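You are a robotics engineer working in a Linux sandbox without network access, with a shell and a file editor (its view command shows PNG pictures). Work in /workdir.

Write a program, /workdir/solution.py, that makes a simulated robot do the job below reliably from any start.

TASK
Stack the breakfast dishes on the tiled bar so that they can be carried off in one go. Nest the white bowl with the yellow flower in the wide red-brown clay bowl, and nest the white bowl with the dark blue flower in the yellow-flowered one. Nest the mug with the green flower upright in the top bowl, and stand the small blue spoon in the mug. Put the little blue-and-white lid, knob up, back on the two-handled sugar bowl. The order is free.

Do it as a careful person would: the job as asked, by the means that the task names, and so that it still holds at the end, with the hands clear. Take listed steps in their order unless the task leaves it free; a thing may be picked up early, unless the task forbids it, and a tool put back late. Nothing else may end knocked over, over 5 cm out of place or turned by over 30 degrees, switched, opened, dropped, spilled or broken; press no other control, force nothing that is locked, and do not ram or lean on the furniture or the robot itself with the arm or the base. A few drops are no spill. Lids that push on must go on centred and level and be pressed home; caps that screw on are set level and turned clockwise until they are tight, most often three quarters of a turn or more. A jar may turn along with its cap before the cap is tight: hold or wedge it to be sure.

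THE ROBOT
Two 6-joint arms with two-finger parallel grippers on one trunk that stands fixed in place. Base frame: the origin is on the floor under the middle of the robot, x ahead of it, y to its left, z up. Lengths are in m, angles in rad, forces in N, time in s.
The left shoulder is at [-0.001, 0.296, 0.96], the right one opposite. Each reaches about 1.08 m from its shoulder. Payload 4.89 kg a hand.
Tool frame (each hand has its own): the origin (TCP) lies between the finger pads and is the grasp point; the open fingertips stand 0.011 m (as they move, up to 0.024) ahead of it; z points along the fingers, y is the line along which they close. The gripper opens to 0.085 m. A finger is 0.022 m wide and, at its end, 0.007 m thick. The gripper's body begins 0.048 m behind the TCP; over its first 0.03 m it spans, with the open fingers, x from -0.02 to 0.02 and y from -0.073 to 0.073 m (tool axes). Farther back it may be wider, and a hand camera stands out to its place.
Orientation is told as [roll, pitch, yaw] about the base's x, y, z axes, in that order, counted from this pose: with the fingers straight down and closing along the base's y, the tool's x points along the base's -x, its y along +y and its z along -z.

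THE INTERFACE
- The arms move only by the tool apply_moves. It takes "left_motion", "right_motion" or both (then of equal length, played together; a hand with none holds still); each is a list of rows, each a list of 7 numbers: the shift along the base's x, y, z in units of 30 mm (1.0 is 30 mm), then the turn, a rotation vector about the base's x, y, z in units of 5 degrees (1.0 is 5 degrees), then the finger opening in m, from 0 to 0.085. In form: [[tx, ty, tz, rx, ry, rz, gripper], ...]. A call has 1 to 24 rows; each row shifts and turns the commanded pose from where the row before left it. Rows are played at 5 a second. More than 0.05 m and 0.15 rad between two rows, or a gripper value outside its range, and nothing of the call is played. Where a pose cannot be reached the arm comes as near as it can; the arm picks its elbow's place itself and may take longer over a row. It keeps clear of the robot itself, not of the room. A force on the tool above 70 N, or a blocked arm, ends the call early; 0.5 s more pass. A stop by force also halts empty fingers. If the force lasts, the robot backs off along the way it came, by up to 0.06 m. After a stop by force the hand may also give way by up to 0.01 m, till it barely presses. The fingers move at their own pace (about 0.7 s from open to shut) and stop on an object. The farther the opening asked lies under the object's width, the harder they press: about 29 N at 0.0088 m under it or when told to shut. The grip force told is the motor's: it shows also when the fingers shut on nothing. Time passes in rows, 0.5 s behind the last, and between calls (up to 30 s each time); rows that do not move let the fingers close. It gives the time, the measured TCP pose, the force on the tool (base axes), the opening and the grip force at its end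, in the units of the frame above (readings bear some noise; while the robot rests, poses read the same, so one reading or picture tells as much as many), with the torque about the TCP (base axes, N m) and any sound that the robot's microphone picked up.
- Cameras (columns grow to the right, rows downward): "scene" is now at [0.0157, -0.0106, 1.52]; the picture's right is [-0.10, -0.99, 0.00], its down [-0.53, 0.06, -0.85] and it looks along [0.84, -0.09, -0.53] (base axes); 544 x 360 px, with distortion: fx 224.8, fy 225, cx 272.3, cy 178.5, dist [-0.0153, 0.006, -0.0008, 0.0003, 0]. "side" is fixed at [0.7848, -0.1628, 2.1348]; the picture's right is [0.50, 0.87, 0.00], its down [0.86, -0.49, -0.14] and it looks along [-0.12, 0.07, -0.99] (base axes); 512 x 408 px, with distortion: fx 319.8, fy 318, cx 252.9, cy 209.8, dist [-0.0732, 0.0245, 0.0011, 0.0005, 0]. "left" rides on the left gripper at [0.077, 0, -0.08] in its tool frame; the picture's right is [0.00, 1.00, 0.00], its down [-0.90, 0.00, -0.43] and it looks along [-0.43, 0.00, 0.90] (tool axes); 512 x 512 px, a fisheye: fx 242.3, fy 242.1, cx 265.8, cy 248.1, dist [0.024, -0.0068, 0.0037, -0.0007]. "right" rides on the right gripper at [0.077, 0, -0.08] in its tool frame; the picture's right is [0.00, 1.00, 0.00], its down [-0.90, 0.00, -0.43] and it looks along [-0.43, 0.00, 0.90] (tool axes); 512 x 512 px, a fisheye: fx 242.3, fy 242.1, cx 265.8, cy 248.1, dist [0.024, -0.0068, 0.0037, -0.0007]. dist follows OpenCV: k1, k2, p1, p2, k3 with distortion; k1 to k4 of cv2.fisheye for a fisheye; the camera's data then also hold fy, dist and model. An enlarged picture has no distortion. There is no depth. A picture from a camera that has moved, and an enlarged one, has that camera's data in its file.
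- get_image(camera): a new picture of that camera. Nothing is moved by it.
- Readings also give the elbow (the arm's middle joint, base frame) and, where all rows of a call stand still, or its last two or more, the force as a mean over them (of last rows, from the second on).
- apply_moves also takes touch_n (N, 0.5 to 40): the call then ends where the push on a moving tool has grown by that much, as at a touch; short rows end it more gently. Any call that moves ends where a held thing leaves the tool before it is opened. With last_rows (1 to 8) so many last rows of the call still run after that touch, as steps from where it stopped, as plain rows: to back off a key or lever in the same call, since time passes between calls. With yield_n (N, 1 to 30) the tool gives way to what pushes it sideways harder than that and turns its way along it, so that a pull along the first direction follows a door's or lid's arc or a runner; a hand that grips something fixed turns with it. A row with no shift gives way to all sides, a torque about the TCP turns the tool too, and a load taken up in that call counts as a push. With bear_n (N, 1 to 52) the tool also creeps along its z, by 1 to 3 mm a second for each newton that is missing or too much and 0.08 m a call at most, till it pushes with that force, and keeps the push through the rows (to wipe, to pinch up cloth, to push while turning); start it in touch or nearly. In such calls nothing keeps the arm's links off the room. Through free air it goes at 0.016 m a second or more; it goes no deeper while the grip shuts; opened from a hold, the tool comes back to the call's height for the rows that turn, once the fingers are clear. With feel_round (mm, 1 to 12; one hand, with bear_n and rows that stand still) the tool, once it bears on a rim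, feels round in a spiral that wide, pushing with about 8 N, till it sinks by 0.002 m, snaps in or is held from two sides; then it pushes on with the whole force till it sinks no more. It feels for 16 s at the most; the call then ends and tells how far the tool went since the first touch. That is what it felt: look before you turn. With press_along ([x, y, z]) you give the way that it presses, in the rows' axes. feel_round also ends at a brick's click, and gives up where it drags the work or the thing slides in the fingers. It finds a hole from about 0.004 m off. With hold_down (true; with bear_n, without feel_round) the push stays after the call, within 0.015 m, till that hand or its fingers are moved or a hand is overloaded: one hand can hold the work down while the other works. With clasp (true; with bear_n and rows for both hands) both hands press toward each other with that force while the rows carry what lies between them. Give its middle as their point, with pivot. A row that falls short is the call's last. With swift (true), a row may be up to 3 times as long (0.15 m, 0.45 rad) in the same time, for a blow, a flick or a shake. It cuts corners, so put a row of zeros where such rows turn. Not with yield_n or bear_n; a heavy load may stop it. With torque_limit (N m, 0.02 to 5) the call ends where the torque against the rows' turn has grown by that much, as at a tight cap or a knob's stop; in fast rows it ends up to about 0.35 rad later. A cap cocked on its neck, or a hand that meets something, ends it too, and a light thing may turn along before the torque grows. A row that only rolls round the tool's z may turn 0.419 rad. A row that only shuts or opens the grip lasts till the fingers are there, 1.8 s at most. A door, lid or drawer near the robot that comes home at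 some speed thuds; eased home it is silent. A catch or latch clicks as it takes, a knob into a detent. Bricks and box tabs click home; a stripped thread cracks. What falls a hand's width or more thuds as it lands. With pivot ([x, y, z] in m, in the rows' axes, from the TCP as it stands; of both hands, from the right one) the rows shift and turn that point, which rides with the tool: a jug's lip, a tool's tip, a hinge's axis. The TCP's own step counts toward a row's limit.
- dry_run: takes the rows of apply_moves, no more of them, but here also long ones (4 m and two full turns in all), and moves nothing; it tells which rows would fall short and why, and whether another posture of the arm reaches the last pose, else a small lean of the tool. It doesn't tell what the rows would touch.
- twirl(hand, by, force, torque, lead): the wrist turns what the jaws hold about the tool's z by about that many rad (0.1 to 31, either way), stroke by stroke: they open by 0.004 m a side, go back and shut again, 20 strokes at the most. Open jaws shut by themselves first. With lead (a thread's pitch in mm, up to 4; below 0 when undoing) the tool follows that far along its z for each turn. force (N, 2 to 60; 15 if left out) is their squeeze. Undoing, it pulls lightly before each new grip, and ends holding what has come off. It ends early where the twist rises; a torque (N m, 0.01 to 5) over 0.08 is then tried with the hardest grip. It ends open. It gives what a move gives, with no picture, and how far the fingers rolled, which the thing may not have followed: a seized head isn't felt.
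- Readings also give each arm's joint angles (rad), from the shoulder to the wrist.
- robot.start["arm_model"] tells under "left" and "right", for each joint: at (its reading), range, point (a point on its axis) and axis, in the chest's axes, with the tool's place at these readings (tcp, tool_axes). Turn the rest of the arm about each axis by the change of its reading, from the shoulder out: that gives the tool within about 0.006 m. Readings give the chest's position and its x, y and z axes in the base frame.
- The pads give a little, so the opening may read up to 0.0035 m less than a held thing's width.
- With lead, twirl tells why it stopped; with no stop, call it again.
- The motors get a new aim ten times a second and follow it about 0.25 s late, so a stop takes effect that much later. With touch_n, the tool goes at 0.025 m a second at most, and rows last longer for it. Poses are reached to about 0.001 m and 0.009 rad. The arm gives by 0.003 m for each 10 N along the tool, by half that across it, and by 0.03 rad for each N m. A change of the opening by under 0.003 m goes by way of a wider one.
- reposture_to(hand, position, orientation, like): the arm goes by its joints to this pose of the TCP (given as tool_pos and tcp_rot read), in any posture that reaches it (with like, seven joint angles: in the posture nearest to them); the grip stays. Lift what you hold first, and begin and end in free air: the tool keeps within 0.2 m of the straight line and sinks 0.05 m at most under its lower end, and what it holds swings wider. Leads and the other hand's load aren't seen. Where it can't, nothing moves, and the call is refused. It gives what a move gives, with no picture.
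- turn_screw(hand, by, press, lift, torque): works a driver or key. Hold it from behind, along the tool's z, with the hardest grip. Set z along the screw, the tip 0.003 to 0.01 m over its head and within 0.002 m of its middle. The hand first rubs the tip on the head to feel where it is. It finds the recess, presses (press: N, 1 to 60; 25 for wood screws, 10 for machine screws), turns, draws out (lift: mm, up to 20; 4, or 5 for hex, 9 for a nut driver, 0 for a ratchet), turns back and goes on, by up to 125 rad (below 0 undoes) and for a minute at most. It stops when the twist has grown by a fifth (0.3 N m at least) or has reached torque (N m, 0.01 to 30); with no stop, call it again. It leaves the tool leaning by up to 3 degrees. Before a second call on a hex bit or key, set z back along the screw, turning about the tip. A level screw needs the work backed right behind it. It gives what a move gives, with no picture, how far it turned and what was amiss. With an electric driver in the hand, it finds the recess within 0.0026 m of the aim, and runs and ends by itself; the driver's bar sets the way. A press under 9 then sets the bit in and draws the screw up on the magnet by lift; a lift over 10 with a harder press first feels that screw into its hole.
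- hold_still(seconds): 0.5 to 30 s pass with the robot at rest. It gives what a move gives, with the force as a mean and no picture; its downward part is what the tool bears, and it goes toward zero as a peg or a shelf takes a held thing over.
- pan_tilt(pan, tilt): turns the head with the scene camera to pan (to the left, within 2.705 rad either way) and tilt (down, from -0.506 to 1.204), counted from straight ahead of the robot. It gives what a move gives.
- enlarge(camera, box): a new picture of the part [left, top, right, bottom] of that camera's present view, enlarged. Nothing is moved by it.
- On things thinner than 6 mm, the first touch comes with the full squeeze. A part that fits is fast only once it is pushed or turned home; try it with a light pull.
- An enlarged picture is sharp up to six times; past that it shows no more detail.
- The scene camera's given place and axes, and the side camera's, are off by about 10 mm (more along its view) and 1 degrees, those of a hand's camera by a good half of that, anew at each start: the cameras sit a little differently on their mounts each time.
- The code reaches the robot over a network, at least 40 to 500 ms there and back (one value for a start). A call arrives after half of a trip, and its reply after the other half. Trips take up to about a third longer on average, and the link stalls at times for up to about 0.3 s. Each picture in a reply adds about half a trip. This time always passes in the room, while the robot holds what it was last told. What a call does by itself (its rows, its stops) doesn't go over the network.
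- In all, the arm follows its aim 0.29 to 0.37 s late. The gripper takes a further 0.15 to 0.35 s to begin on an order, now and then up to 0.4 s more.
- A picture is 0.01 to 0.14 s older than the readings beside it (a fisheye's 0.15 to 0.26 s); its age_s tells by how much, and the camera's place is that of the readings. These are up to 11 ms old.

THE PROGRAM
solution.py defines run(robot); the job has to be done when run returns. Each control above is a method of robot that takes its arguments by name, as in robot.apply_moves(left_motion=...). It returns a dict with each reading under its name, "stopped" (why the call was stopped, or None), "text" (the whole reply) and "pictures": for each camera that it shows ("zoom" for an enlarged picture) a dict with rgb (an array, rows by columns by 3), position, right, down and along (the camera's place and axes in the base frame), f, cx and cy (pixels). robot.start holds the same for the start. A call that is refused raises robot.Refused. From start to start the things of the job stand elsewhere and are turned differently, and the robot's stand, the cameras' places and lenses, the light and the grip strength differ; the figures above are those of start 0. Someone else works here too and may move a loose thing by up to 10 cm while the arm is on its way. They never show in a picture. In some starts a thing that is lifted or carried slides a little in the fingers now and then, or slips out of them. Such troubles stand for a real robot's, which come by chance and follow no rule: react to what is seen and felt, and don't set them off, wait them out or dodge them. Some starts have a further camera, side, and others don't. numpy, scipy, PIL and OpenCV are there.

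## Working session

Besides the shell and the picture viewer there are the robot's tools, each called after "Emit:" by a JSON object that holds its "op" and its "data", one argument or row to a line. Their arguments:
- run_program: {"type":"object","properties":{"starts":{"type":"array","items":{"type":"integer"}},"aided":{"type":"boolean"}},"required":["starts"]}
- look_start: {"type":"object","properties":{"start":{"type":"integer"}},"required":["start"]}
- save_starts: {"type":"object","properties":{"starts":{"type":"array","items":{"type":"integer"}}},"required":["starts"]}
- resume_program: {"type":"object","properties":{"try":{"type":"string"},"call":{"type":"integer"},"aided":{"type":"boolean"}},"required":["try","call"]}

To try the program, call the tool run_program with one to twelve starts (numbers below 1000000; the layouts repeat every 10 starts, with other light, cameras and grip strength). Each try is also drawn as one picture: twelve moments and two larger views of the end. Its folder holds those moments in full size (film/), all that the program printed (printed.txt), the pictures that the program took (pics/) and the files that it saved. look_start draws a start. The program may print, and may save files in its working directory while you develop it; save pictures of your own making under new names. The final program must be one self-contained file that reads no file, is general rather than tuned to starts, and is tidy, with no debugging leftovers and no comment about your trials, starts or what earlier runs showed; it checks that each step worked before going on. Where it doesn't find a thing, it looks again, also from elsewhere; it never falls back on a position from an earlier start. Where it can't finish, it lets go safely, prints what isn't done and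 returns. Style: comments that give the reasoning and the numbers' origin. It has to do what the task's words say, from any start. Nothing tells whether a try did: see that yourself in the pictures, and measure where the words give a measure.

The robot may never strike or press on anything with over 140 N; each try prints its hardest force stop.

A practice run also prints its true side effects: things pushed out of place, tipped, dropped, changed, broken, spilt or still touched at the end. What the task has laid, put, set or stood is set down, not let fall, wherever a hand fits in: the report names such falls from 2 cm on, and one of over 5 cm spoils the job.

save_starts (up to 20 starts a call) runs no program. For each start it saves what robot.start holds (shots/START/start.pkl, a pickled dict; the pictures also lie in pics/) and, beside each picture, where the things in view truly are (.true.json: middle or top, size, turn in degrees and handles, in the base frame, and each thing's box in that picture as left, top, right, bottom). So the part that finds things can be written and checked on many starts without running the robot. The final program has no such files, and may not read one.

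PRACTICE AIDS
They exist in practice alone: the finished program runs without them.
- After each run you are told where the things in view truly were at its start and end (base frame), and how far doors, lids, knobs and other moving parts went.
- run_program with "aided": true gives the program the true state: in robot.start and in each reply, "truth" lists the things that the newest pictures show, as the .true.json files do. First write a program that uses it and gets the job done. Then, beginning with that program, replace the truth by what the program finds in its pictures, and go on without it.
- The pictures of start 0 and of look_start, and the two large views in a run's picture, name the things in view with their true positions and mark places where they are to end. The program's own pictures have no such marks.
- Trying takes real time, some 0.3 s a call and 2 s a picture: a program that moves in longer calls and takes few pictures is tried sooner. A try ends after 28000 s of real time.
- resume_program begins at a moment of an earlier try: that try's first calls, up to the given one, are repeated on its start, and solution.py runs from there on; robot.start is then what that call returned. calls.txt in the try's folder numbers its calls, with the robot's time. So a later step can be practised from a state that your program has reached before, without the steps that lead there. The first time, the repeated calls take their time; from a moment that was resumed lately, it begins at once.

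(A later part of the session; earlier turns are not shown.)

```bash
cd /workdir && cat src/30_camera.py src/40_shapes.py
```

```text
# ---------------------------------------------------------------------------
# Cameras
# ---------------------------------------------------------------------------

BAR = 0.94  # height of the bar's tiles over the floor
# Where things are looked for: all of the bar that either hand can reach.
SEARCH_X, SEARCH_Y = (0.30, 1.16), (-0.62, 0.90)

# White-balanced RGB to brightness, red against green, and blue against yellow.
OPPONENTS = np.array([[1 / 3, 1 / 3, 1 / 3], [1, -1, 0], [-0.5, -0.5, 1]], np.float32)


def grid(xs, ys, z):
    """A level grid of points, shaped (len(xs), len(ys), 3)."""
    return np.stack(np.broadcast_arrays(xs[:, None], ys[None, :], z), -1)


def fingertip(opening):
    """How far the tips stand ahead of the TCP: 11 mm wide open, 24 mm shut, on an arc."""
    return np.interp(opening, [0.0, 0.03, 0.06, 0.085], [0.024, 0.0235, 0.019, 0.011])


class View:
    """One picture, its camera, and which of its pixels may be trusted."""

    def __init__(self, picture, mount=np.eye(4)):
        self.told = shift(*picture["position"])
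        self.told[:3, :3] = np.transpose([picture["right"], picture["down"], picture["along"]])
        self.pose = self.told @ mount
        self.focal = np.array([picture["f"], picture.get("fy", picture["f"])], np.float32)
        self.centre = np.array([picture["cx"], picture["cy"]], np.float32)
        self.fisheye = picture.get("model") == "fisheye"
        self.dist = [float(k) for k in picture.get("dist", [0] * 5)]
        self.rgb = np.ascontiguousarray(picture["rgb"])
        self.clear = np.zeros(self.rgb.shape[:2], np.uint8)
        self.clear[2:-2, 2:-2] = 1
        if self.fisheye:  # its picture goes black beyond about 1.1 rad off the axis
            disc = np.zeros_like(self.clear)
            cv2.circle(disc, tuple(map(int, self.centre)), int(1.08 * self.focal[0]), 1, -1)
            self.clear &= disc
        # The bright, nearly grey pixels are the tiles and the glaze. Dividing by
        # their colour takes out the camera's gain and colour cast.
        pixels = self.rgb[self.clear > 0][::7].astype(np.float32)
        pixels = pixels[np.ptp(pixels, axis=1) < 0.28 * pixels.max(1)]
        light = pixels.sum(1)
        white = np.median(pixels[light >= np.percentile(light, 60)], axis=0)
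        self.colour = (self.rgb.astype(np.float32) / white) @ OPPONENTS.T
        self.blurred = None

    def pixels_of(self, local):
        """Where points given in the camera's own frame lie in the picture."""
        x, y, z = np.moveaxis(local, -1, 0)
        k = self.dist
        if self.fisheye:
            r = np.sqrt(x * x + y * y) + 1e-9
            angle = np.minimum(np.arctan2(r, z), 1.5)
            a2 = angle * angle
            scale = angle * (1 + a2 * (k[0] + a2 * (k[1] + a2 * (k[2] + a2 * k[3])))) / r
            u, v = x * scale, y * scale
        else:
            x, y = (np.clip(c / np.maximum(z, 1e-4), -2, 2) for c in (x, y))
            r2 = x * x + y * y
            scale = 1 + r2 * (k[0] + r2 * (k[1] + r2 * k[4]))
            u = x * scale + 2 * k[2] * x * y + k[3] * (r2 + 2 * x * x)
            v = y * scale + 2 * k[3] * x * y + k[2] * (r2 + 2 * y * y)
        return (np.stack([u, v], -1) * self.focal + self.centre).astype(np.float32)

    def project(self, points):
        return self.pixels_of((points - self.pose[:3, 3]) @ self.pose[:3, :3])

    def hide(self, points):
        """Distrust the pixels that a convex body with these corners covers."""
        cv2.fillConvexPoly(self.clear, cv2.convexHull(np.int32(self.project(points))), 0)
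        self.blurred = None

    def hide_fingers(self, tool, opening):
        """Distrust the pads, the links that flare out behind them and the gripper's body."""
        gap, tip = opening / 2, fingertip(opening)
        pad = [(gap - 0.001, tip + 0.001), (gap + 0.009, tip + 0.001),
               (gap + 0.017, tip - 0.04), (gap - 0.001, tip - 0.04)]
        links = [(gap - 0.001, tip - 0.038), (gap + 0.024, tip - 0.038),
                 (0.085, -0.065), (0.03, -0.08), (0.0, -0.065)]
        body = [(-0.045, -0.05), (0.045, -0.05), (0.06, -0.085), (-0.06, -0.085)]
        for outline, half_width in ((pad, 0.012), (links, 0.02), (body, 0.03)):
            for side in (-1, 1):
                self.hide(transform(tool, np.array(
                    [(x, side * y, z) for y, z in outline for x in (-half_width, half_width)])))

    def sample(self, pixels, blur=0.0, enamel=False):
        """Colour and trust (four channels) at these pixels, blurred by so many pixels.

        With `enamel`, the colour is 1 where it is the spoon's blue and 0 elsewhere.
        """
        level = int(np.clip(np.round(np.log2(max(blur, 0.1)) * 2), -2, 8))
        if self.blurred is None or self.blurred[0] != (level, enamel):
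            colour = self.colour
            if enamel:
                # The spoon reads -0.19 and 0.45 in the two hues, half that in shade or
                # glint. The dishes' navy ink has next to none of the first.
                hue = np.minimum(colour[..., 1] / -0.04, colour[..., 2] / 0.18)
                colour = np.dstack([np.clip(2 * hue - 1, 0, 1)] * 3)
            if level > -2:
                colour = cv2.GaussianBlur(colour, (0, 0), 2 ** (level / 2))
            self.blurred = (level, enamel), np.dstack([colour, np.float32(self.clear)])
        flat = pixels.reshape(len(pixels), -1, 2)
        found = cv2.remap(self.blurred[1], flat, None, cv2.INTER_LINEAR)
        return found.reshape(pixels.shape[:-1] + (4,))


def landmarks(view):
    """SIFT features of a view, as base-frame directions' ground points and descriptors.

    The picture is first laid flat on a plane at the dishes' middle height, 1 mm to
    the pixel, so that a painted petal looks alike from every side.
    """
    xs, ys = np.arange(*SEARCH_X, 0.001), np.arange(*SEARCH_Y, 0.001)
    pixels = view.project(grid(xs, ys, BAR + 0.02))
    flat = cv2.cvtColor(cv2.remap(view.rgb, pixels, None, cv2.INTER_CUBIC), cv2.COLOR_RGB2GRAY)
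    trusted = cv2.remap(cv2.erode(view.clear, np.ones((15, 15))), pixels, None, cv2.INTER_NEAREST)
    sift = cv2.SIFT_create(nfeatures=1500, contrastThreshold=0.015)
    keys = list({key.pt: key for key in sift.detect(flat, trusted)}.values())
    for key in keys:
        key.angle = 0  # all the flat pictures lie the same way round
    keys, descriptors = sift.compute(flat, keys)
    if len(keys) < 2:
        return np.zeros((0, 3)), np.zeros((0, 128))
    column, row = (np.array([key.pt for key in keys]) - 0.25).T  # SIFT's quarter-pixel offset
    return np.c_[xs[0] + 0.001 * row, ys[0] + 0.001 * column, 0 * row + BAR + 0.02], descriptors


def calibrate(views):
    """How a hand's camera really sits on its mount.

    The told mount is off by some 5 mm and 0.5 degrees, more than the lid's play.
    With the true one, rays to the same landmark from any two views meet.
    """
    marks = [landmarks(view) for view in views]
    pairs = []
    for i, j in combinations(range(len(views)), 2):
        (at_i, look_i), (at_j, look_j) = marks[i], marks[j]
        if min(len(at_i), len(at_j)) < 2:
            continue
        unlike = cdist(look_i, look_j) + 1e4 * (cdist(at_i, at_j) > 0.05)
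        best, (first, second) = unlike.argmin(1), np.sort(unlike, 1)[:, :2].T
        sure = (first < np.minimum(0.8 * second, 250)) & (unlike.argmin(0)[best] == range(len(best)))
        ends = [(views[k].told, transform(np.linalg.inv(views[k].pose), at))
                for k, at in ((i, at_i[sure]), (j, at_j[best[sure]]))]
        pairs.append([(told, ray / np.linalg.norm(ray, axis=1)[:, None]) for told, ray in ends])

    def misses(step):
        """By how many pixels each pair of rays misses, and a weak pull to the told mount."""
        parts = [step / [0.02, 0.02, 0.02, 0.04, 0.04, 0.04]]
        for (told_a, ray_a), (told_b, ray_b) in pairs:
            a, b = told_a @ nudge(step), told_b @ nudge(step)
            ray_a, ray_b = ray_a @ a[:3, :3].T, ray_b @ b[:3, :3].T
            base = b[:3, 3] - a[:3, 3]
            size = np.linalg.norm(np.c_[np.cross(ray_a, base), np.cross(ray_b, base)], axis=1)
            parts.append(views[0].focal[0] * (np.cross(ray_a, ray_b) @ base) / size)
        return np.concatenate(parts)

    step = np.zeros(6)
    for tolerance in (3.0, 1.0, 0.4):  # pixels; wrong matches count for less each round
        step = least_squares(misses, step, loss="cauchy", f_scale=tolerance, x_scale=0.005).x
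    return nudge(step)


# ---------------------------------------------------------------------------
# What the dishes look like, and where a picture shows them
# ---------------------------------------------------------------------------
#
# Sizes (in mm) and colours (RGB as a share of the tiles' white) were measured in
# close pictures from a calibrated hand camera. A thing's frame has its origin on
# its axis, level with the surface that it stands on, and z up.

class Round:
    """A turned dish, painted in rings.

    Each row of the profile is radius, height and the mean colour of the band that
    ends there. Averaged round the axis, petals and dots become plain rings, so the
    way the dish is turned does not matter.
    """

    yaws = np.zeros(1)
    free = np.array([1, 1, 1, 1, 1, 0])

    def __init__(self, profile, mouth=None, handles=0):
        self.corners = np.array([row[:2] for row in profile]) / 1000
        self.paint = np.array([row[2] for row in profile[1:]], np.float32) @ OPPONENTS.T
        self.mouth = mouth and np.array(mouth) / 1000
        self.radius, self.height = self.corners.max(0)
        self.reach = max(self.radius, handles / 1000)

    def probes(self, step, sectors=12, spokes=0):
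        """Points and normals (sector, spoke, ring, 3) and colours (1, ring, 3), step apart."""
        spokes = spokes or (2 if step > 0.004 else 4)
        along = np.r_[0, np.cumsum(np.linalg.norm(np.diff(self.corners, axis=0), axis=1))]
        at = np.arange(step / 2, along[-1], step)
        r, z, dr, dz = (np.interp(s, along, self.corners[:, k])
                        for s in (at, at + 0.0001) for k in (0, 1))
        azimuth = np.arange(sectors * spokes).reshape(-1, spokes, 1) * 2 * np.pi / (sectors * spokes)

        def spun(out, up):
            return np.stack([out * np.cos(azimuth), out * np.sin(azimuth), up + 0 * azimuth], -1)

        fine = at[:, None] + step * SMEAR
        band = np.clip(np.searchsorted(along, fine) - 1, 0, len(self.paint) - 1)
        return spun(r, z), spun(z - dz, dr - r) / 0.0001, self.paint[band].mean(1)[None], 1.0

    def exposed(self, points, normals, sight):
        """How squarely each point faces the camera; 0 if the dish's own rim hides it."""
        facing = np.clip((sight * normals).sum(-1) * 3 - 0.4, 0, 1)
        if self.mouth is not None:
            radius, height = self.mouth
            inner = (normals[..., :2] * points[..., :2]).sum(-1) <= 1e-6
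            way = np.maximum(height - points[..., 2], 0) / np.maximum(sight[..., 2], 1e-3)
            crossing = np.linalg.norm(points[..., :2] + way[..., None] * sight[..., :2], axis=-1)
            facing *= ~inner | (crossing < radius) | (points[..., 2] >= height - 0.002)
        return facing

    def outline(self, margin=0.0):
        azimuth = np.linspace(0, 2 * np.pi, 24, endpoint=False)[:, None]
        r, z = self.corners[:, 0] + margin, self.corners[:, 1]
        return np.stack([r * np.cos(azimuth), r * np.sin(azimuth), z + 0 * azimuth],
                        -1).reshape(-1, 3)

    def bounds(self):
        """Points on a cylinder that holds the dish, handles and all."""
        azimuth = np.linspace(0, 2 * np.pi, 12, endpoint=False)
        return np.array([(self.reach * np.cos(a), self.reach * np.sin(a), z)
                         for a in azimuth for z in (0, self.height)])


class Spoon:
    """The flat blue spoon, x toward its bowl: 140 mm long, the bowl 40 by 28.5 mm."""

    yaws = np.radians(np.arange(0, 360, 7.5))
    free = np.ones(6)
    radius, height = 0.07, 0.004

    def probes(self, step):
        """Lines across the handle and the bowl, and out through either end."""
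        across = np.arange(-0.024, 0.0241, step)[None, :, None]
        spread = np.array([-0.002, 0.002])[:, None, None]
        lines = [((x, 0), (0, 1)) for x in (-0.06, -0.04, -0.02, 0.0, 0.02, 0.042, 0.05, 0.058)]
        lines += [((-0.07, 0), (1, 0)), ((0.07, 0), (1, 0))]
        flat = np.array([np.add(start, across * way + spread * way[::-1]) for start, way in lines])
        ways = np.array([way for _, way in lines])[:, None, None, None]
        x, y = np.moveaxis(flat[..., None, :] + step * SMEAR[:, None] * ways, -1, 0)
        handle = (x > -0.07) & (x < 0.04) & (abs(y) < np.interp(x, [-0.07, 0.03], [0.0055, 0.003]))
        bowl = np.hypot((x - 0.05) / 0.02, y / 0.01425) < 1
        points = np.concatenate([flat, np.full(flat.shape[:-1] + (1,), 0.003)], -1)
        return points, 0 * points + UP, (handle | bowl).mean((1, 3))[..., None] * np.ones(3), 1.0

    def exposed(self, points, normals, sight):
        return np.clip(abs((sight * normals).sum(-1)) * 6 - 0.4, 0, 1)

    def outline(self, margin=0.0):
        return np.array([(x + np.sign(x) * margin, side * (y + margin), 0.002) for side in (-1, 1)
                         for x, y in ((-0.07, 0.006), (0.045, 0.015), (0.07, 0.009))])

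    bounds = outline


class Portrait:
    """A dish just as one picture showed it, petals and all.

    Seen from the hand that holds it, plain rings hardly tell a swing between the pads
    from a slide along them. The petals do.
    """

    def __init__(self, shape, view, pose):
        self.shape, self.view, self.pose = shape, view, pose
        self.exposed = shape.exposed

    def probes(self, step):
        points, normals, _, _ = self.shape.probes(step, sectors=int(0.16 / step), spokes=1)
        colours, weights = observe(self.shape, self.view, self.pose[None], points, normals, step)
        seen = weights[0].any((1, 2))
        return points[seen], normals[seen], colours[0, seen, 0], weights[0, seen]


# Offsets, in probe steps, over which the paint is averaged to match the picture's blur.
SMEAR = np.array([-1.0, -0.6, -0.35, -0.15, 0.0, 0.15, 0.35, 0.6, 1.0])


def grey(level):
    return (level,) * 3


def white_bowl(flower, ring, ink):
    return Round([(0, 15.8), (5, 15.5, ink), (11.5, 16, grey(0.91)), (31.8, 16, flower),
                  (36.6, 16, grey(0.92)), (42.5, 20, grey(0.96)), (44.8, 23.2, ring),
                  (48.5, 27.5, grey(1.03)), (70.7, 49.3, grey(0.99)), (75.3, 54, grey(1.1)),
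                  (78.2, 57.7, ink), (79, 58, grey(0.95))], mouth=(79, 58))


SHAPES = {
    "clay": Round([(0, 14), (7.8, 13.8, (0.78, 0.44, 0.18)), (12.5, 13.5, (0.64, 0.43, 0.21)),
                   (38.5, 14, (0.5, 0.42, 0.19)), (46.5, 13.8, (0.73, 0.42, 0.23)),
                   (88, 48, (0.72, 0.42, 0.24)), (94.5, 49.8, (0.91, 0.48, 0.26)),
                   (102.2, 49.8, (0.73, 0.78, 0.78))], mouth=(94.5, 50)),
    "yellow": white_bowl(flower=(0.9, 0.76, 0.53), ring=(0.62, 0.66, 0.8), ink=(0.23, 0.31, 0.6)),
    "blue": white_bowl(flower=(0.48, 0.48, 0.54), ring=(0.63, 0.63, 0.69), ink=(0.21, 0.22, 0.41)),
    "mug": Round([(19.5, 4.2), (28.5, 6, grey(0.57)), (33, 6, grey(0.52)), (34.5, 30, grey(0.72)),
                  (34.5, 60.5, (0.79, 0.75, 0.73)), (36.5, 90.5, (0.85, 0.8, 0.76)),
                  (38.5, 90.5, grey(1.09)), (39.5, 87, (1.02, 0.91, 0.85)),
                  (40.5, 82.7, (0.75, 0.45, 0.33)), (41, 80, (0.67, 0.6, 0.48)),
                  (40.8, 75, (0.67, 0.7, 0.57)), (39.5, 65.2, (0.8, 0.84, 0.71)),
                  (35.8, 15.8, (0.77, 0.81, 0.65)), (37.8, 10.3, (0.88, 0.83, 0.68)),
                  (39.2, 6.5, (0.68, 0.56, 0.46)), (35.5, 0, (0.62, 0.51, 0.43))],
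                 mouth=(36.5, 90.5), handles=77),
    "sugar": Round([(43.5, 67.8), (45.5, 89.5, (1.4, 1.39, 1.29)), (48.4, 88, (1.5, 1.49, 1.39)),
                    (52.2, 78, (0.56, 0.58, 0.77)), (53.7, 73.8, (0.2, 0.2, 0.41)),
                    (54, 70.5, (0.87, 0.87, 0.95)), (56.5, 66, (0.55, 0.54, 0.59)),
                    (61.5, 55.2, grey(0.92)), (56.5, 29.5, grey(0.64)), (54.5, 23, grey(0.73)),
                    (48, 10.5, grey(0.69))], mouth=(45.5, 89.5), handles=82),
    "lid": Round([(0, 64.5), (13.5, 66, grey(0.97)), (17.5, 60.5, grey(1.0)),
                  (10, 53.5, grey(0.84)), (9.5, 49.5, grey(0.9)), (19.3, 47.5, grey(1.25)),
                  (20.7, 44.8, (0.48, 0.51, 0.68)), (31.5, 41.5, grey(1.02)),
                  (32.6, 38, (0.51, 0.51, 0.58)), (36.8, 35.4, grey(1.17)),
                  (46, 17.5, (0.43, 0.43, 0.55)), (47.2, 12.5, grey(0.95)),
                  (46.8, 8.9, (0.52, 0.52, 0.64)), (45.2, 7.2, grey(0.75))]),
    "spoon": Spoon(),
}


@lru_cache(maxsize=32)
def probes(shape, step):
    """The shape's probes, the matrix of a running mean along a line, and its whole contrast."""
    points, normals, paint, known = shape.probes(step)
    rings = np.arange(points.shape[2])
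    smooth = np.exp(-0.5 * ((rings[:, None] - rings) / 4.0) ** 2)
    known = np.broadcast_to(known, points.shape[:-1])
    contrast = (edges(paint, known.mean(1)[..., None], smooth) ** 2).sum()
    return [np.float32(a) for a in (points, normals, paint, known, smooth, contrast + 1e-6)]


def edges(colours, weight, smooth):
    """Colours less their running mean, which leaves the paint's edges and drops the shading."""
    return np.sqrt(weight) * (colours - smooth @ (weight * colours) / (smooth @ weight + 1e-6))


def observe(shape, view, poses, points, normals, step):
    """The colours that a view shows at a shape's points for each pose, and their weights."""
    in_camera = (np.linalg.inv(view.pose) @ poses).astype(np.float32)
    local = transform(in_camera, points.reshape(-1, 3)).reshape((-1,) + points.shape)
    blur = 0.35 * step * view.focal[0] / np.median(np.linalg.norm(in_camera[:, :3, 3], axis=1))
    found = view.sample(view.pixels_of(local), blur, enamel=isinstance(shape, Spoon))
    if normals is None:
        return found[..., :3], None
    sight = np.linalg.inv(in_camera)[:, None, None, None, :3, 3] - points
    sight /= np.linalg.norm(sight, axis=-1, keepdims=True)
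    return found[..., :3], found[..., 3] * shape.exposed(points, normals, sight)


def compare(shape, view, poses, step, weights=None):
    """Picture against paint for each pose, along lines probed every step.

    Gives the misfits, scaled so that a line's squares sum to its share of the paint
    in sight times (1 - likeness); the shares; and the weights of the probes.
    """
    points, normals, paint, known, smooth, contrast = probes(shape, step)
    found, fresh = observe(shape, view, poses, points, normals if weights is None else None, step)
    if weights is None:
        weights = fresh * known
    weight = weights.mean(2)[..., None]
    seen = (found * weights[..., None]).mean(2) / (weight + 1e-6)
    seen, paint = edges(seen, weight, smooth), edges(paint, weight, smooth)
    due = (paint ** 2).sum((2, 3), keepdims=True)
    power = due + (seen ** 2).sum((2, 3), keepdims=True) + 1e-6
    share = due / contrast
    return (seen - paint) * np.sqrt(share / power), share.sum((1, 2, 3)), weights


def likeness(shape, views, poses, step):
    """From 1 for a perfect match to 0 for none. Little paint in sight counts against it."""
    match, sight = np.zeros((2, len(poses)))
    for view, first in product(views, range(0, len(poses), 200)):
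        misfit, share, _ = compare(shape, view, poses[first:first + 200], step)
        match[first:first + 200] += share - (misfit ** 2).sum((1, 2, 3))
        sight[first:first + 200] += share
    return match / (sight + 0.04)


# An error of the expected size has to earn 0.005 in likeness, about the likeness's own noise.
DOUBT = 0.005 ** 0.5


def refine(shape, views, start, spread, pivot=None, tries=0, steps=(0.004, 0.002, 0.001)):
    """The pose near start that fits the views best, and its likeness.

    spread gives the expected error, in m and rad, along and about the pivot's axes.
    """
    pivot = start if pivot is None else pivot
    views = [view for view in views if compare(shape, view, start[None], steps[0])[1] > 0.01] or views
    spread = np.asarray(spread, float)
    axes = np.eye(6)[spread > 0]

    def poses(errors):
        return pivot @ nudge(errors * spread) @ np.linalg.inv(pivot) @ start

    error = np.zeros(6)
    if tries:
        drawn = np.random.default_rng(0).normal(size=(tries, 6)) * (spread > 0)
        drawn *= np.linspace(0, 1.3, tries)[:, None]
        doubt = ((DOUBT * drawn) ** 2).sum(1)
        error = drawn[np.argmax(likeness(shape, views, poses(drawn), steps[0]) - doubt)]
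    for step in steps:
        # Gauss-Newton; a trial turn moves paint 50 mm off the pivot by half a step.
        delta = 0.5 * step / (spread[spread > 0] * (axes @ [1, 1, 1, 0.05, 0.05, 0.05]))
        for _ in range(5):
            weights = [compare(shape, view, poses(error[None]), step)[2] for view in views]

            def misfits(errors):
                parts = [compare(shape, view, poses(errors), step, w)[0].reshape(len(errors), -1)
                         for view, w in zip(views, weights)]
                return np.hstack(parts + [DOUBT * errors])

            trial = misfits(error + np.vstack([0 * axes[:1], axes * delta[:, None],
                                               -axes * delta[:, None]]))
            slope = (trial[1:1 + len(axes)] - trial[1 + len(axes):]) / (2 * delta[:, None])
            move = np.linalg.lstsq(slope.T, -trial[0], rcond=None)[0] @ axes
            options = error + np.array([0, 0.5, 1, 2, 4])[:, None] * move
            best = np.argmin((misfits(options) ** 2).sum(1))
            error = options[best]
            if best == 0:
                break
    pose = poses(error)
    return pose, likeness(shape, views, pose[None], 0.002)[0]


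def search(name, views, xs, ys, height):
    """Places where the thing may stand upright at that height, each as (pose, likeness)."""
    shape = SHAPES[name]
    places = grid(np.arange(*xs, 0.006), np.arange(*ys, 0.006), height)
    # Plain tiles need no close comparison: go by blue for the spoon, by pattern otherwise.
    promise = sights = 0.0
    for view in views:
        pixels = view.project(places + shape.height / 2 * UP)
        sharp, soft = view.sample(pixels), view.sample(pixels, 2)
        if name == "spoon":
            cue = sharp[..., 2] - sharp[..., 1]
        else:
            cue = np.linalg.norm((sharp - soft)[..., :3], axis=-1) + 0.25 * abs(soft[..., 2])
            cue = cv2.GaussianBlur(np.minimum(cue, 0.15), (0, 0), 0.4 * shape.radius / 0.006)
        promise, sights = promise + cue * sharp[..., 3], sights + sharp[..., 3]
    order = np.argsort(-promise / (sights + 0.5), axis=None)
    # The mug, plain white inside, stands out least; the spoon has 48 turns to try.
    places = places.reshape(-1, 3)[order[:{"spoon": 150, "mug": 15000}.get(name, 4000)]]
    poses = (shift(*places.T)[:, None] @ turn("z", shape.yaws)).reshape(-1, 4, 4)
    # The lid's and the sugar bowl's narrow bands blur away at the coarser step.
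    score = likeness(shape, views, poses, 0.003 if name in ("lid", "sugar") else 0.006)
    found, twin = [], {"yellow": "blue", "blue": "yellow"}.get(name)
    worth_a_try = 0.5 * score.max()
    for _ in range(4):
        if score.max() <= worth_a_try:
            break
        best = poses[np.argmax(score)]
        score[np.linalg.norm(poses[:, :2, 3] - best[:2, 3], axis=1) < 0.02] = -1
        pose, like = refine(shape, views, best, [0.01, 0.01, 0, 0, 0, 0.2] * shape.free)
        # The white bowls are alike but for their colours: the better match names the bowl.
        if twin is None or like > likeness(SHAPES[twin], views, pose[None], 0.002)[0]:
            found.append((pose, like))
    return found


def standing_spoon(views, mug):
    """The likeliest pose of the spoon leaning in the mug, and how much of it shows blue there."""
    # Its tip is on the floor, near the wall; its handle crosses the rim on the other side.
    azimuth, aside, out = (a.ravel() for a in np.meshgrid(
        np.radians(np.arange(0, 360, 5)), np.radians(np.arange(-60, 61, 15)), (0.016, 0.028)))
    tips = transform(turn("z", aside) @ shift(x=out), 0.005 * UP[None])[:, 0]
    x, y, z = (tips - (-0.034, 0, 0.092)).T
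    poses = (turn("z", azimuth) @ shift(*tips.T) @ turn("z", np.arctan2(y, x))
             @ turn("y", np.arctan2(-z, np.hypot(x, y))) @ shift(x=-0.07))
    points = transform(poses, np.outer(np.linspace(-0.066, 0, 12), (1, 0, 0)))
    blue = seen = 0
    for view in views:
        sight = (np.linalg.inv(mug) @ view.pose)[:3, 3] - points
        sight /= np.linalg.norm(sight, axis=-1, keepdims=True)
        # Edge on, the handle is a thin line: a third of blue in a blurred spot counts in full.
        found = view.sample(view.project(transform(mug, points)), 2.5, enamel=True)
        weight = found[..., 3] * SHAPES["mug"].exposed(points, 0 * points + UP, sight)
        blue, seen = blue + (weight * np.minimum(3 * found[..., 0], 1)).sum(1), seen + weight.sum(1)
    share = blue / (seen + 1)
    return mug @ poses[np.argmax(share)], share.max()


AZIMUTHS = np.radians(np.arange(0, 360, 10))


def handle_evidence(view, mug):
    """For each of the AZIMUTHS, how much it looks as if the mug's handle pointed there.

    The handle's upper arc (26 by 23 mm round a point 45 mm out and 53 mm up) catches
    the light: a ridge brighter than what lies 8 mm to either side of it.
    """
    arc = np.radians(np.arange(0, 91, 10))
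    frames = mug @ turn("z", (AZIMUTHS[:, None] + np.radians([-3.3, 0, 3.3])).ravel())
    cos, sin, zero = np.cos(arc), np.sin(arc), 0 * arc
    middle = transform(frames, np.c_[0.045 + 0.026 * cos, zero, 0.053 + 0.023 * sin])
    tangent = np.c_[-sin, zero, cos] @ np.swapaxes(frames[:, :3, :3], 1, 2)
    aside = np.cross(tangent, middle - view.pose[:3, 3])
    aside *= 0.008 / np.linalg.norm(aside, axis=-1, keepdims=True)
    on, one, other = (view.sample(view.project(middle + k * aside)) for k in (0, 1, -1))
    rise = np.clip(on[..., 0] - np.maximum(one[..., 0], other[..., 0]), -0.05, 0.15)
    return (rise * on[..., 3]).mean(1).reshape(-1, 3).max(1)


def elephant_red(light, red, blue):
    """1 where the colour is a deeper red than the bar's stripe, with the glints filled in."""
    mask = np.uint8((red > 0.85 * light + 0.03) & (blue > -0.55 * red))
    return cv2.erode(cv2.dilate(mask, np.ones((7, 7))), np.ones((5, 5)))


def vase_tan(light, red, blue):
    """1 in broad patches of the vase's tan, -1 on bare tile, 0 where something may hide it."""
    red, blue = (hue / np.maximum(light, 0.01) for hue in (red, blue))
    tan = (light > 0.4) & (abs(red - 0.24) < 0.12) & (abs(blue + 0.34) < 0.14)
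    tile = (light > 0.6) & (abs(red) < 0.12) & (abs(blue) < 0.15)
    return cv2.morphologyEx(np.float32(tan), cv2.MORPH_OPEN, np.ones((5, 5))) - tile


class Post(NamedTuple):
    """An obstacle: an upright cylinder at one place (x, y), or at each of several."""
    places: np.ndarray
    radius: float
    bottom: float
    top: float


def find_ornaments(views):
    """The elephant and the vase, and the orchid's leaves and flowers, as two lists of posts."""
    xs, ys = np.arange(*SEARCH_X, 0.01), np.arange(SEARCH_Y[0], SEARCH_Y[1] + 0.1, 0.01)
    points = np.array([grid(xs, ys, BAR + z) for z in np.arange(0.02, 0.17, 0.02)])
    votes = 0
    for view in views:
        colour = np.moveaxis(cv2.GaussianBlur(view.colour, (0, 0), 1), -1, 0)
        masks = np.dstack([elephant_red(*colour), vase_tan(*colour), view.clear])
        votes += np.array([cv2.remap(masks * view.clear[..., None], pixels, None, cv2.INTER_NEAREST)
                           for pixels in view.project(points)])
    red, tan, seen = np.moveaxis(votes, -1, 0)
    # The elephant, 0.2 m tall, stands where points 40 to 100 mm up are red from nearly every side.
    filled = ((red >= 2) & (red >= 0.8 * seen))[1:5].any(0)
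    cells = np.unique(np.round(points[0, filled, :2] / 0.03), axis=0)
    solid, leafy = [Post(0.03 * cells, 0.022, BAR, BAR + 0.205)] if len(cells) else [], []
    column = cv2.GaussianBlur(tan.mean(0), (0, 0), 1.5)
    if column.max() > 1:  # the vase scores 1.5 or more, anything else about 0.5
        x, y, _ = points[0, column > 0.9 * column.max()].mean(0)
        x += 0.03  # seen from one side only, it seems nearer than it is
        solid.append(Post((x, y), 0.08, BAR, BAR + 0.21))
        # The leaves spring from its mouth. The spray of flowers arches over to the right.
        leafy = [Post((x, y), 0.16, BAR + 0.21, BAR + 0.55),
                 Post((x, y - 0.2), 0.11, BAR + 0.47, BAR + 0.65)]
    return solid, leafy
```

```bash
cd /workdir && cat src/50_room.py src/60_robot.py
```

```text
# ---------------------------------------------------------------------------
# Keeping clear of things
# ---------------------------------------------------------------------------

MAST = Post((0.0, 0.0), 0.09, BAR, 1.7)  # it carries the robot's head


def body_balls(hand, joints, opening):
    """Balls (x, y, z, radius) that cover the two fingers, and those that cover the rest."""
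    elbow, end, wrist, tool = links_for(hand, joints)
    gap, tip = opening / 2, fingertip(opening)
    fingers = [(0, side * (gap + out), tip - back, radius) for side in (-1, 1)
               for out, back, radius in ((0.003, 0.009, 0.011), (0.006, 0.03, 0.014))]
    hand_balls = np.array(
        fingers
        + [(0, side * (gap + 0.01), tip - 0.055, 0.02) for side in (-1, 1)]  # finger links
        + [(0, side * 0.048, -0.075, 0.026) for side in (-1, 1)]
        + [(0, 0, -z, 0.044) for z in (0.085, 0.13, 0.18)] + [(0, 0, -WRIST_TO_TCP, 0.06)]
        + [(0.082, 0, -0.097, 0.024), (0.055, 0, -0.11, 0.022), (-0.035, 0, -0.08, 0.024)])  # camera
    forearm = [elbow + t * (end - elbow) for t in (0, 0.3, 0.55, 0.8, 1)]
    centres = np.concatenate([transform(tool, hand_balls[:, :3]),
                              np.stack([f[..., :3, 3] for f in forearm + [wrist]], -2)], -2)
    radii = np.r_[hand_balls[:, 3], 0.07, 0.05, 0.05, 0.05, 0.06, 0.06]
    balls = np.concatenate([centres, 0 * centres[..., :1] + radii[:, None]], -1)
    return balls[..., :len(fingers), :], balls[..., len(fingers):, :]


def gap_between(balls, posts):
    """The least gap between any of the balls (..., n, 4) and any of the posts."""
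    flat = balls.reshape(-1, 4)
    gap, z = np.full(len(flat), 0.3), flat[:, 2].copy()
    for places, radius, bottom, top in posts:
        out = cdist(np.reshape(places, (-1, 2)), flat[:, :2]).min(0) - radius
        over = np.maximum(z - top, bottom - z)
        away = np.where((out > 0) & (over > 0), np.sqrt(out ** 2 + over ** 2), np.maximum(out, over))
        gap = np.minimum(gap, away)
    return (gap.reshape(balls.shape[:-1]) - balls[..., 3]).min(-1)


def post_round(name, pose):
    points = transform(pose, SHAPES[name].bounds())
    middle = points[:, :2].mean(0)
    return Post(middle, np.linalg.norm(points[:, :2] - middle, axis=1).max(), BAR, points[:, 2].max())


class Room:
    """What one arm has to keep clear of. Only the fingers may come near the `handled` posts."""

    def __init__(self, hand, posts, handled, leaves):
        self.hand, self.posts, self.handled, self.leaves = hand, posts, handled, leaves

    def judge(self, tools, opening, load=None):
        """For each tool pose: the joints' least margin, the least gap, and the arm's strain."""
        joints = joints_for(self.hand, tools)
        margins = np.nan_to_num(np.minimum(joints - JOINT_LOW, JOINT_HIGH - joints), nan=-1)
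        joints = np.nan_to_num(joints)
        fingers, rest = body_balls(self.hand, joints, opening)
        gaps = [gap_between(fingers, self.posts), gap_between(rest, self.posts + self.handled),
                (rest[..., 2] - rest[..., 3]).min(-1) - BAR + 0.005]
        if load is not None:
            points = transform(tools, load)
            balls = np.concatenate([points, 0 * points[..., :1]], -1)
            # The bar's height is known far better than a thing's place: half the gap will do.
            gaps += [gap_between(balls, self.posts + self.handled),
                     2 * (points[..., 2].min(-1) - BAR)]
        # The orchid's bounds are generous, so they only add to the strain.
        strain = ((0.06 / (np.maximum(margins, 0) + 0.06)).sum(-1)
                  + 0.2 * (joints[..., 4] - np.pi / 2) ** 2
                  + 40 * np.maximum(0.02 - gap_between(rest, self.leaves), 0))
        return margins.min(-1), np.min(gaps, axis=0), strain

    def cost(self, tools, opening):
        """The mean cost of each set of poses (last axis but two); infinite if one won't do."""
        margin, gap, strain = self.judge(tools, opening)
        cost = strain + 0.015 / np.maximum(gap, 0.002)
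        return np.where((margin > 0) & (gap > 0.004), cost, np.inf).mean(-1)

    def turns(self, start, goal, t, level):
        """The tool's turns at the fractions t of a way; None if an end is out of reach.

        They follow the joints' own interpolation, which never winds a joint past its stop.
        With `level`, a load that is upright at both ends is upright in between.
        """
        first, last = joints_for(self.hand, np.array([start, goal]))
        if np.isnan(first + last).any():
            return None
        poses = links_for(self.hand, first + np.outer(t, last - first))[3]
        if level:
            upward = np.outer(1 - t, start[2, :3]) + np.outer(t, goal[2, :3])  # in tool axes
            upward = np.einsum("nij,nj->ni", poses[:, :3, :3], upward)
            axis = np.cross(upward, UP)
            size = np.linalg.norm(axis, axis=1, keepdims=True) + 1e-9
            poses = stepped(poses, np.c_[0 * axis, axis / size * np.arctan2(size, upward[:, 2:])])
        return poses

    def route(self, start, goal, opening, load=None, level=False):
        """A clear path of tool poses (up, across and down), or None.

        An empty hand passes well over things. A load goes round them and stays low, so
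        that it has not far to fall if it slips.
        """
        t = np.linspace(0, 1, 25)
        track = self.turns(start, goal, t, level)
        if track is None:
            return None
        straight = np.outer(1 - t, start[:3, 3]) + np.outer(t, goal[:3, 3])
        way = step_between(start, goal)
        aside = np.cross(UP, way[:3]) / (np.linalg.norm(way[:2]) + 0.02)
        along = t * (np.linalg.norm(way[:2]) + 0.05 * np.linalg.norm(way[3:]))
        # Against the cost of a narrow gap, these prices of height settle on 80 and 40 mm.
        price = 3 if load is None else 20
        box = -np.inf, np.inf
        if load is not None:
            straight[:, 2] = straight[:, 2].min()
            # Its detours lead toward the middle of the bar only, never over the edge.
            known = np.vstack([straight, (np.mean(SEARCH_X), np.mean(SEARCH_Y), straight[0, 2])])
            box = known.min(0), known.max(0)
        tightest = self.judge(np.array([start, goal]), opening, load)[1]
        needed = np.repeat(np.minimum([tightest[0] - 0.002, 1, tightest[1] - 0.002], 0.008),
                           (6, len(t), 6))

        def rate(poses):
            margin, gap, strain = self.judge(poses, opening, load)
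            height = poses[..., 2, 3] - straight[:, 2].min()
            cost = 1 + strain + 0.015 / np.maximum(gap - 0.012, 0.002) + price * height
            return margin > -0.04, gap, cost

        best, least = None, np.inf
        for bulge in (0, 0.06, -0.06, 0.13, -0.13, 0.22, -0.22):
            track[:, :3, 3] = np.clip(straight + np.outer(bulge * np.sin(np.pi * t), aside), *box)
            options = raised(track, np.arange(0, 0.55, 0.05)[:, None] ** 2)
            reached, gap, cost = rate(options)
            heights = options[np.argmin(cost + 100 * ~(reached & (gap > 0.01)), axis=0),
                              range(len(t)), 2, 3]
            heights[[0, -1]] = np.maximum(heights[[0, -1]], (start[2, 3], goal[2, 3]))
            track[:, 2, 3] = (heights - abs(along[:, None] - along)).max(1)  # ramps of 45 degrees
            path = np.concatenate([line(start, track[0], 6), track, line(track[-1], goal, 6)])
            reached, gap, cost = rate(path)
            jump = abs(np.diff(joints_for(self.hand, path), axis=0)).max()
            total = cost[1:] @ np.linalg.norm(np.diff(path[:, :3, 3], axis=0), axis=1)
            if reached.all() and (gap > needed).all() and jump < 0.6 and total < least:
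                best, least = path, total
        return best


# ---------------------------------------------------------------------------
# How each thing is held, and where it belongs
# ---------------------------------------------------------------------------

class Handling(NamedTuple):
    target: str        # what it belongs in
    holds: list        # (tool pose in the thing's frame, its cost); round things take any azimuth
    opening: float     # of the fingers on the way in
    widths: tuple      # range of the opening read with the thing held
    release: float     # opening that lets it go
    seat: np.ndarray   # its pose in the target's frame when it is let go
    slack: float       # how far over the seat it may touch down or rest; twice that aside


def bowl_handling(target, seat):
    # The fingers lie along the wall, which slopes by 44 degrees, and pinch the rim 18 mm deep.
    # Between nested walls there is little more room than the outer finger needs, hence the
    # narrow release. If the bowl droops, that finger touches down early: 1 mm for each degree.
    holds = [(leaning((-0.0795, 0, 0.056), 0, np.radians(44), roll) @ shift(z=0.018 - 0.024), 0)
             for roll in (-np.pi / 2, np.pi / 2)]
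    return Handling(target, holds, 0.036, (0.003, 0.009), 0.0105, shift(z=seat), 0.011)


# In the order of work: the lid goes on before the stack has grown tall and is in the way.
HANDLING = {
    "yellow": bowl_handling("clay", seat=0.014),
    "blue": bowl_handling("yellow", seat=0.015),
    # The knob, 36 mm wide at 60 mm up, lies between the pads' ends, clear of the dome. The
    # lid's skirt goes 6 mm into the sugar bowl, so a lid that sits on the rim shows in height.
    "lid": Handling(
        "sugar",
        [(leaning((0, 0, 0.061), 0, np.radians(lean)) @ shift(x=-0.004, z=-0.018),
          abs(lean - 35) / 60) for lean in (15, 35, 50, 62)],
        0.06, (0.028, 0.04), 0.056, shift(z=0.084), 0.003),
    # The wall is pinched 25 mm deep. Leaning along the wall adds reach but spoils the fit.
    "mug": Handling(
        "blue",
        [(leaning((0.037, 0, 0.0915), np.pi / 2, np.radians(lean), roll), abs(lean) / 40)
         for lean in (-26, -13, 0, 13, 26) for roll in (0, np.pi)],
        0.032, (0.003, 0.012), 0.026, shift(z=0.016), 0.007),
    # The handle is taken 18 mm from its end, with the fingertips on the bar and the camera
    # toward the spoon's bowl. Fingers that lean that way too keep the camera high, with the
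    # mug in sight. The spoon is let go on the mug's floor with both tip and handle 15 mm from
    # the wall, 10 degrees steeper than it comes to rest.
    "spoon": Handling(
        "mug",
        [(leaning((-0.052, 0, 0), np.pi + np.radians(skew), -np.radians(lean))
          @ shift(x=0.011 * np.sign(lean), z=-0.0235), (28 - lean) / 40 + abs(skew) / 12)
         for lean in (-15, 0, 15, 28) for skew in (-12, -6, 0, 6, 12)],
        0.026, (0.006, 0.016), 0.03,
        shift(0.018, 0, 0.005) @ turn("y", np.radians(65)) @ shift(x=-0.07), 0.012),
}


# ---------------------------------------------------------------------------
# Talking to the robot
# ---------------------------------------------------------------------------

class Setback(Exception):
    """A step did not go as planned; the job takes stock and tries again."""


class Arm:
    """Moves one hand and takes its pictures."""

    def __init__(self, robot, hand):
        self.robot, self.hand = robot, hand
        self.pose, self.width = self.read(robot.start)
        self.aim = self.pose                   # where the next call's first row counts from
        self.opening = min(self.width, 0.085)  # what the fingers are told
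        self.mount = np.eye(4)

    def read(self, reply):
        pose = shift(*reply[self.hand + "_tool_pos"])
        pose[:3, :3] = Rotation.from_euler("xyz", reply[self.hand + "_tcp_rot"]).as_matrix()
        return pose @ FINGERS_DOWN, max(reply[self.hand + "_grip_width"], 0.0)

    def play(self, steps, **options):
        """One call of apply_moves, a row to each step. Tells why it stopped, if it did."""
        rows = [[*map(float, step[:3] / 0.03), *map(float, np.degrees(step[3:]) / 5),
                 float(self.opening)] for step in steps]
        try:
            reply = self.robot.apply_moves(**{self.hand + "_motion": rows}, **options)
        except self.robot.Refused as refusal:
            raise Setback(f"a move was refused ({refusal})") from refusal
        self.pose, self.width = self.read(reply)
        self.aim = self.pose
        return reply["stopped"]

    def follow(self, path, stride, touch=None):
        """Run along a path, stride metres (or three times as many radians) to the row.

        Tells whether a touch of that many newtons ended it; any other stop is a setback.
        """
        steps = step_between(path[:-1], path[1:])
        rows = np.maximum(np.linalg.norm(steps[:, :3], axis=1),
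                          np.linalg.norm(steps[:, 3:], axis=1) / 3) / stride
        rows = np.r_[0, np.cumsum(rows + 1e-9)]
        at = np.interp(np.linspace(0, rows[-1], int(np.ceil(rows[-1])) + 1)[1:], rows,
                       np.arange(len(path)))
        index = np.minimum(at.astype(int), len(steps) - 1)
        poses = stepped(path[index], (at - index)[:, None] * steps[index])
        for part in np.array_split(poses, int(np.ceil(len(poses) / 22))):
            # Two still rows let the arm, 0.35 s late, come to rest before a picture.
            part = np.concatenate([[self.aim], part, part[-1:], part[-1:]])
            stop = self.play(step_between(part[:-1], part[1:]),
                             **({"touch_n": touch} if touch else {}))
            if stop and touch and "as much as was asked" in stop:
                return True
            if stop:
                raise Setback(stop)
            if np.linalg.norm(step_between(self.pose, part[-1])[:3]) > 0.009:
                self.aim = part[-1]
                raise Setback(f"the {self.hand} hand fell short of its path")
        return False

    def slide(self, goal, stride=0.012, touch=None):
        """Move in a straight line."""
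        return self.follow(np.array([self.pose, goal]), stride, touch)

    def trim(self, goal):
        """Go there and mend what is left: long moves may end some 3 mm off, short ones 1 mm."""
        for _ in range(3):
            miss = step_between(self.pose, goal)
            if np.linalg.norm(miss[:3]) < 0.0013 and np.linalg.norm(miss[3:]) < 0.012:
                break
            self.slide(goal, 0.006)

    def fingers(self, opening):
        self.opening = opening
        self.play(np.zeros((3, 6)))

    def loosen(self, opening):
        """Open from a hold. If one finger lies under the other, the lower one stays put."""
        across = self.pose[:3, 1]
        steps = np.zeros((5, 6))
        steps[0, :3] = across * np.round(across[2]) * max(opening - self.width, 0) / 2
        self.opening = opening
        self.play(steps)

    def shoot(self):
        picture = self.robot.get_image(camera=self.hand)["pictures"][self.hand]
        return picture, self.pose, self.width

    def develop(self, shot):
        picture, tool, width = shot
        view = View(picture, self.mount)
        view.hide_fingers(tool, width)
        return view
```

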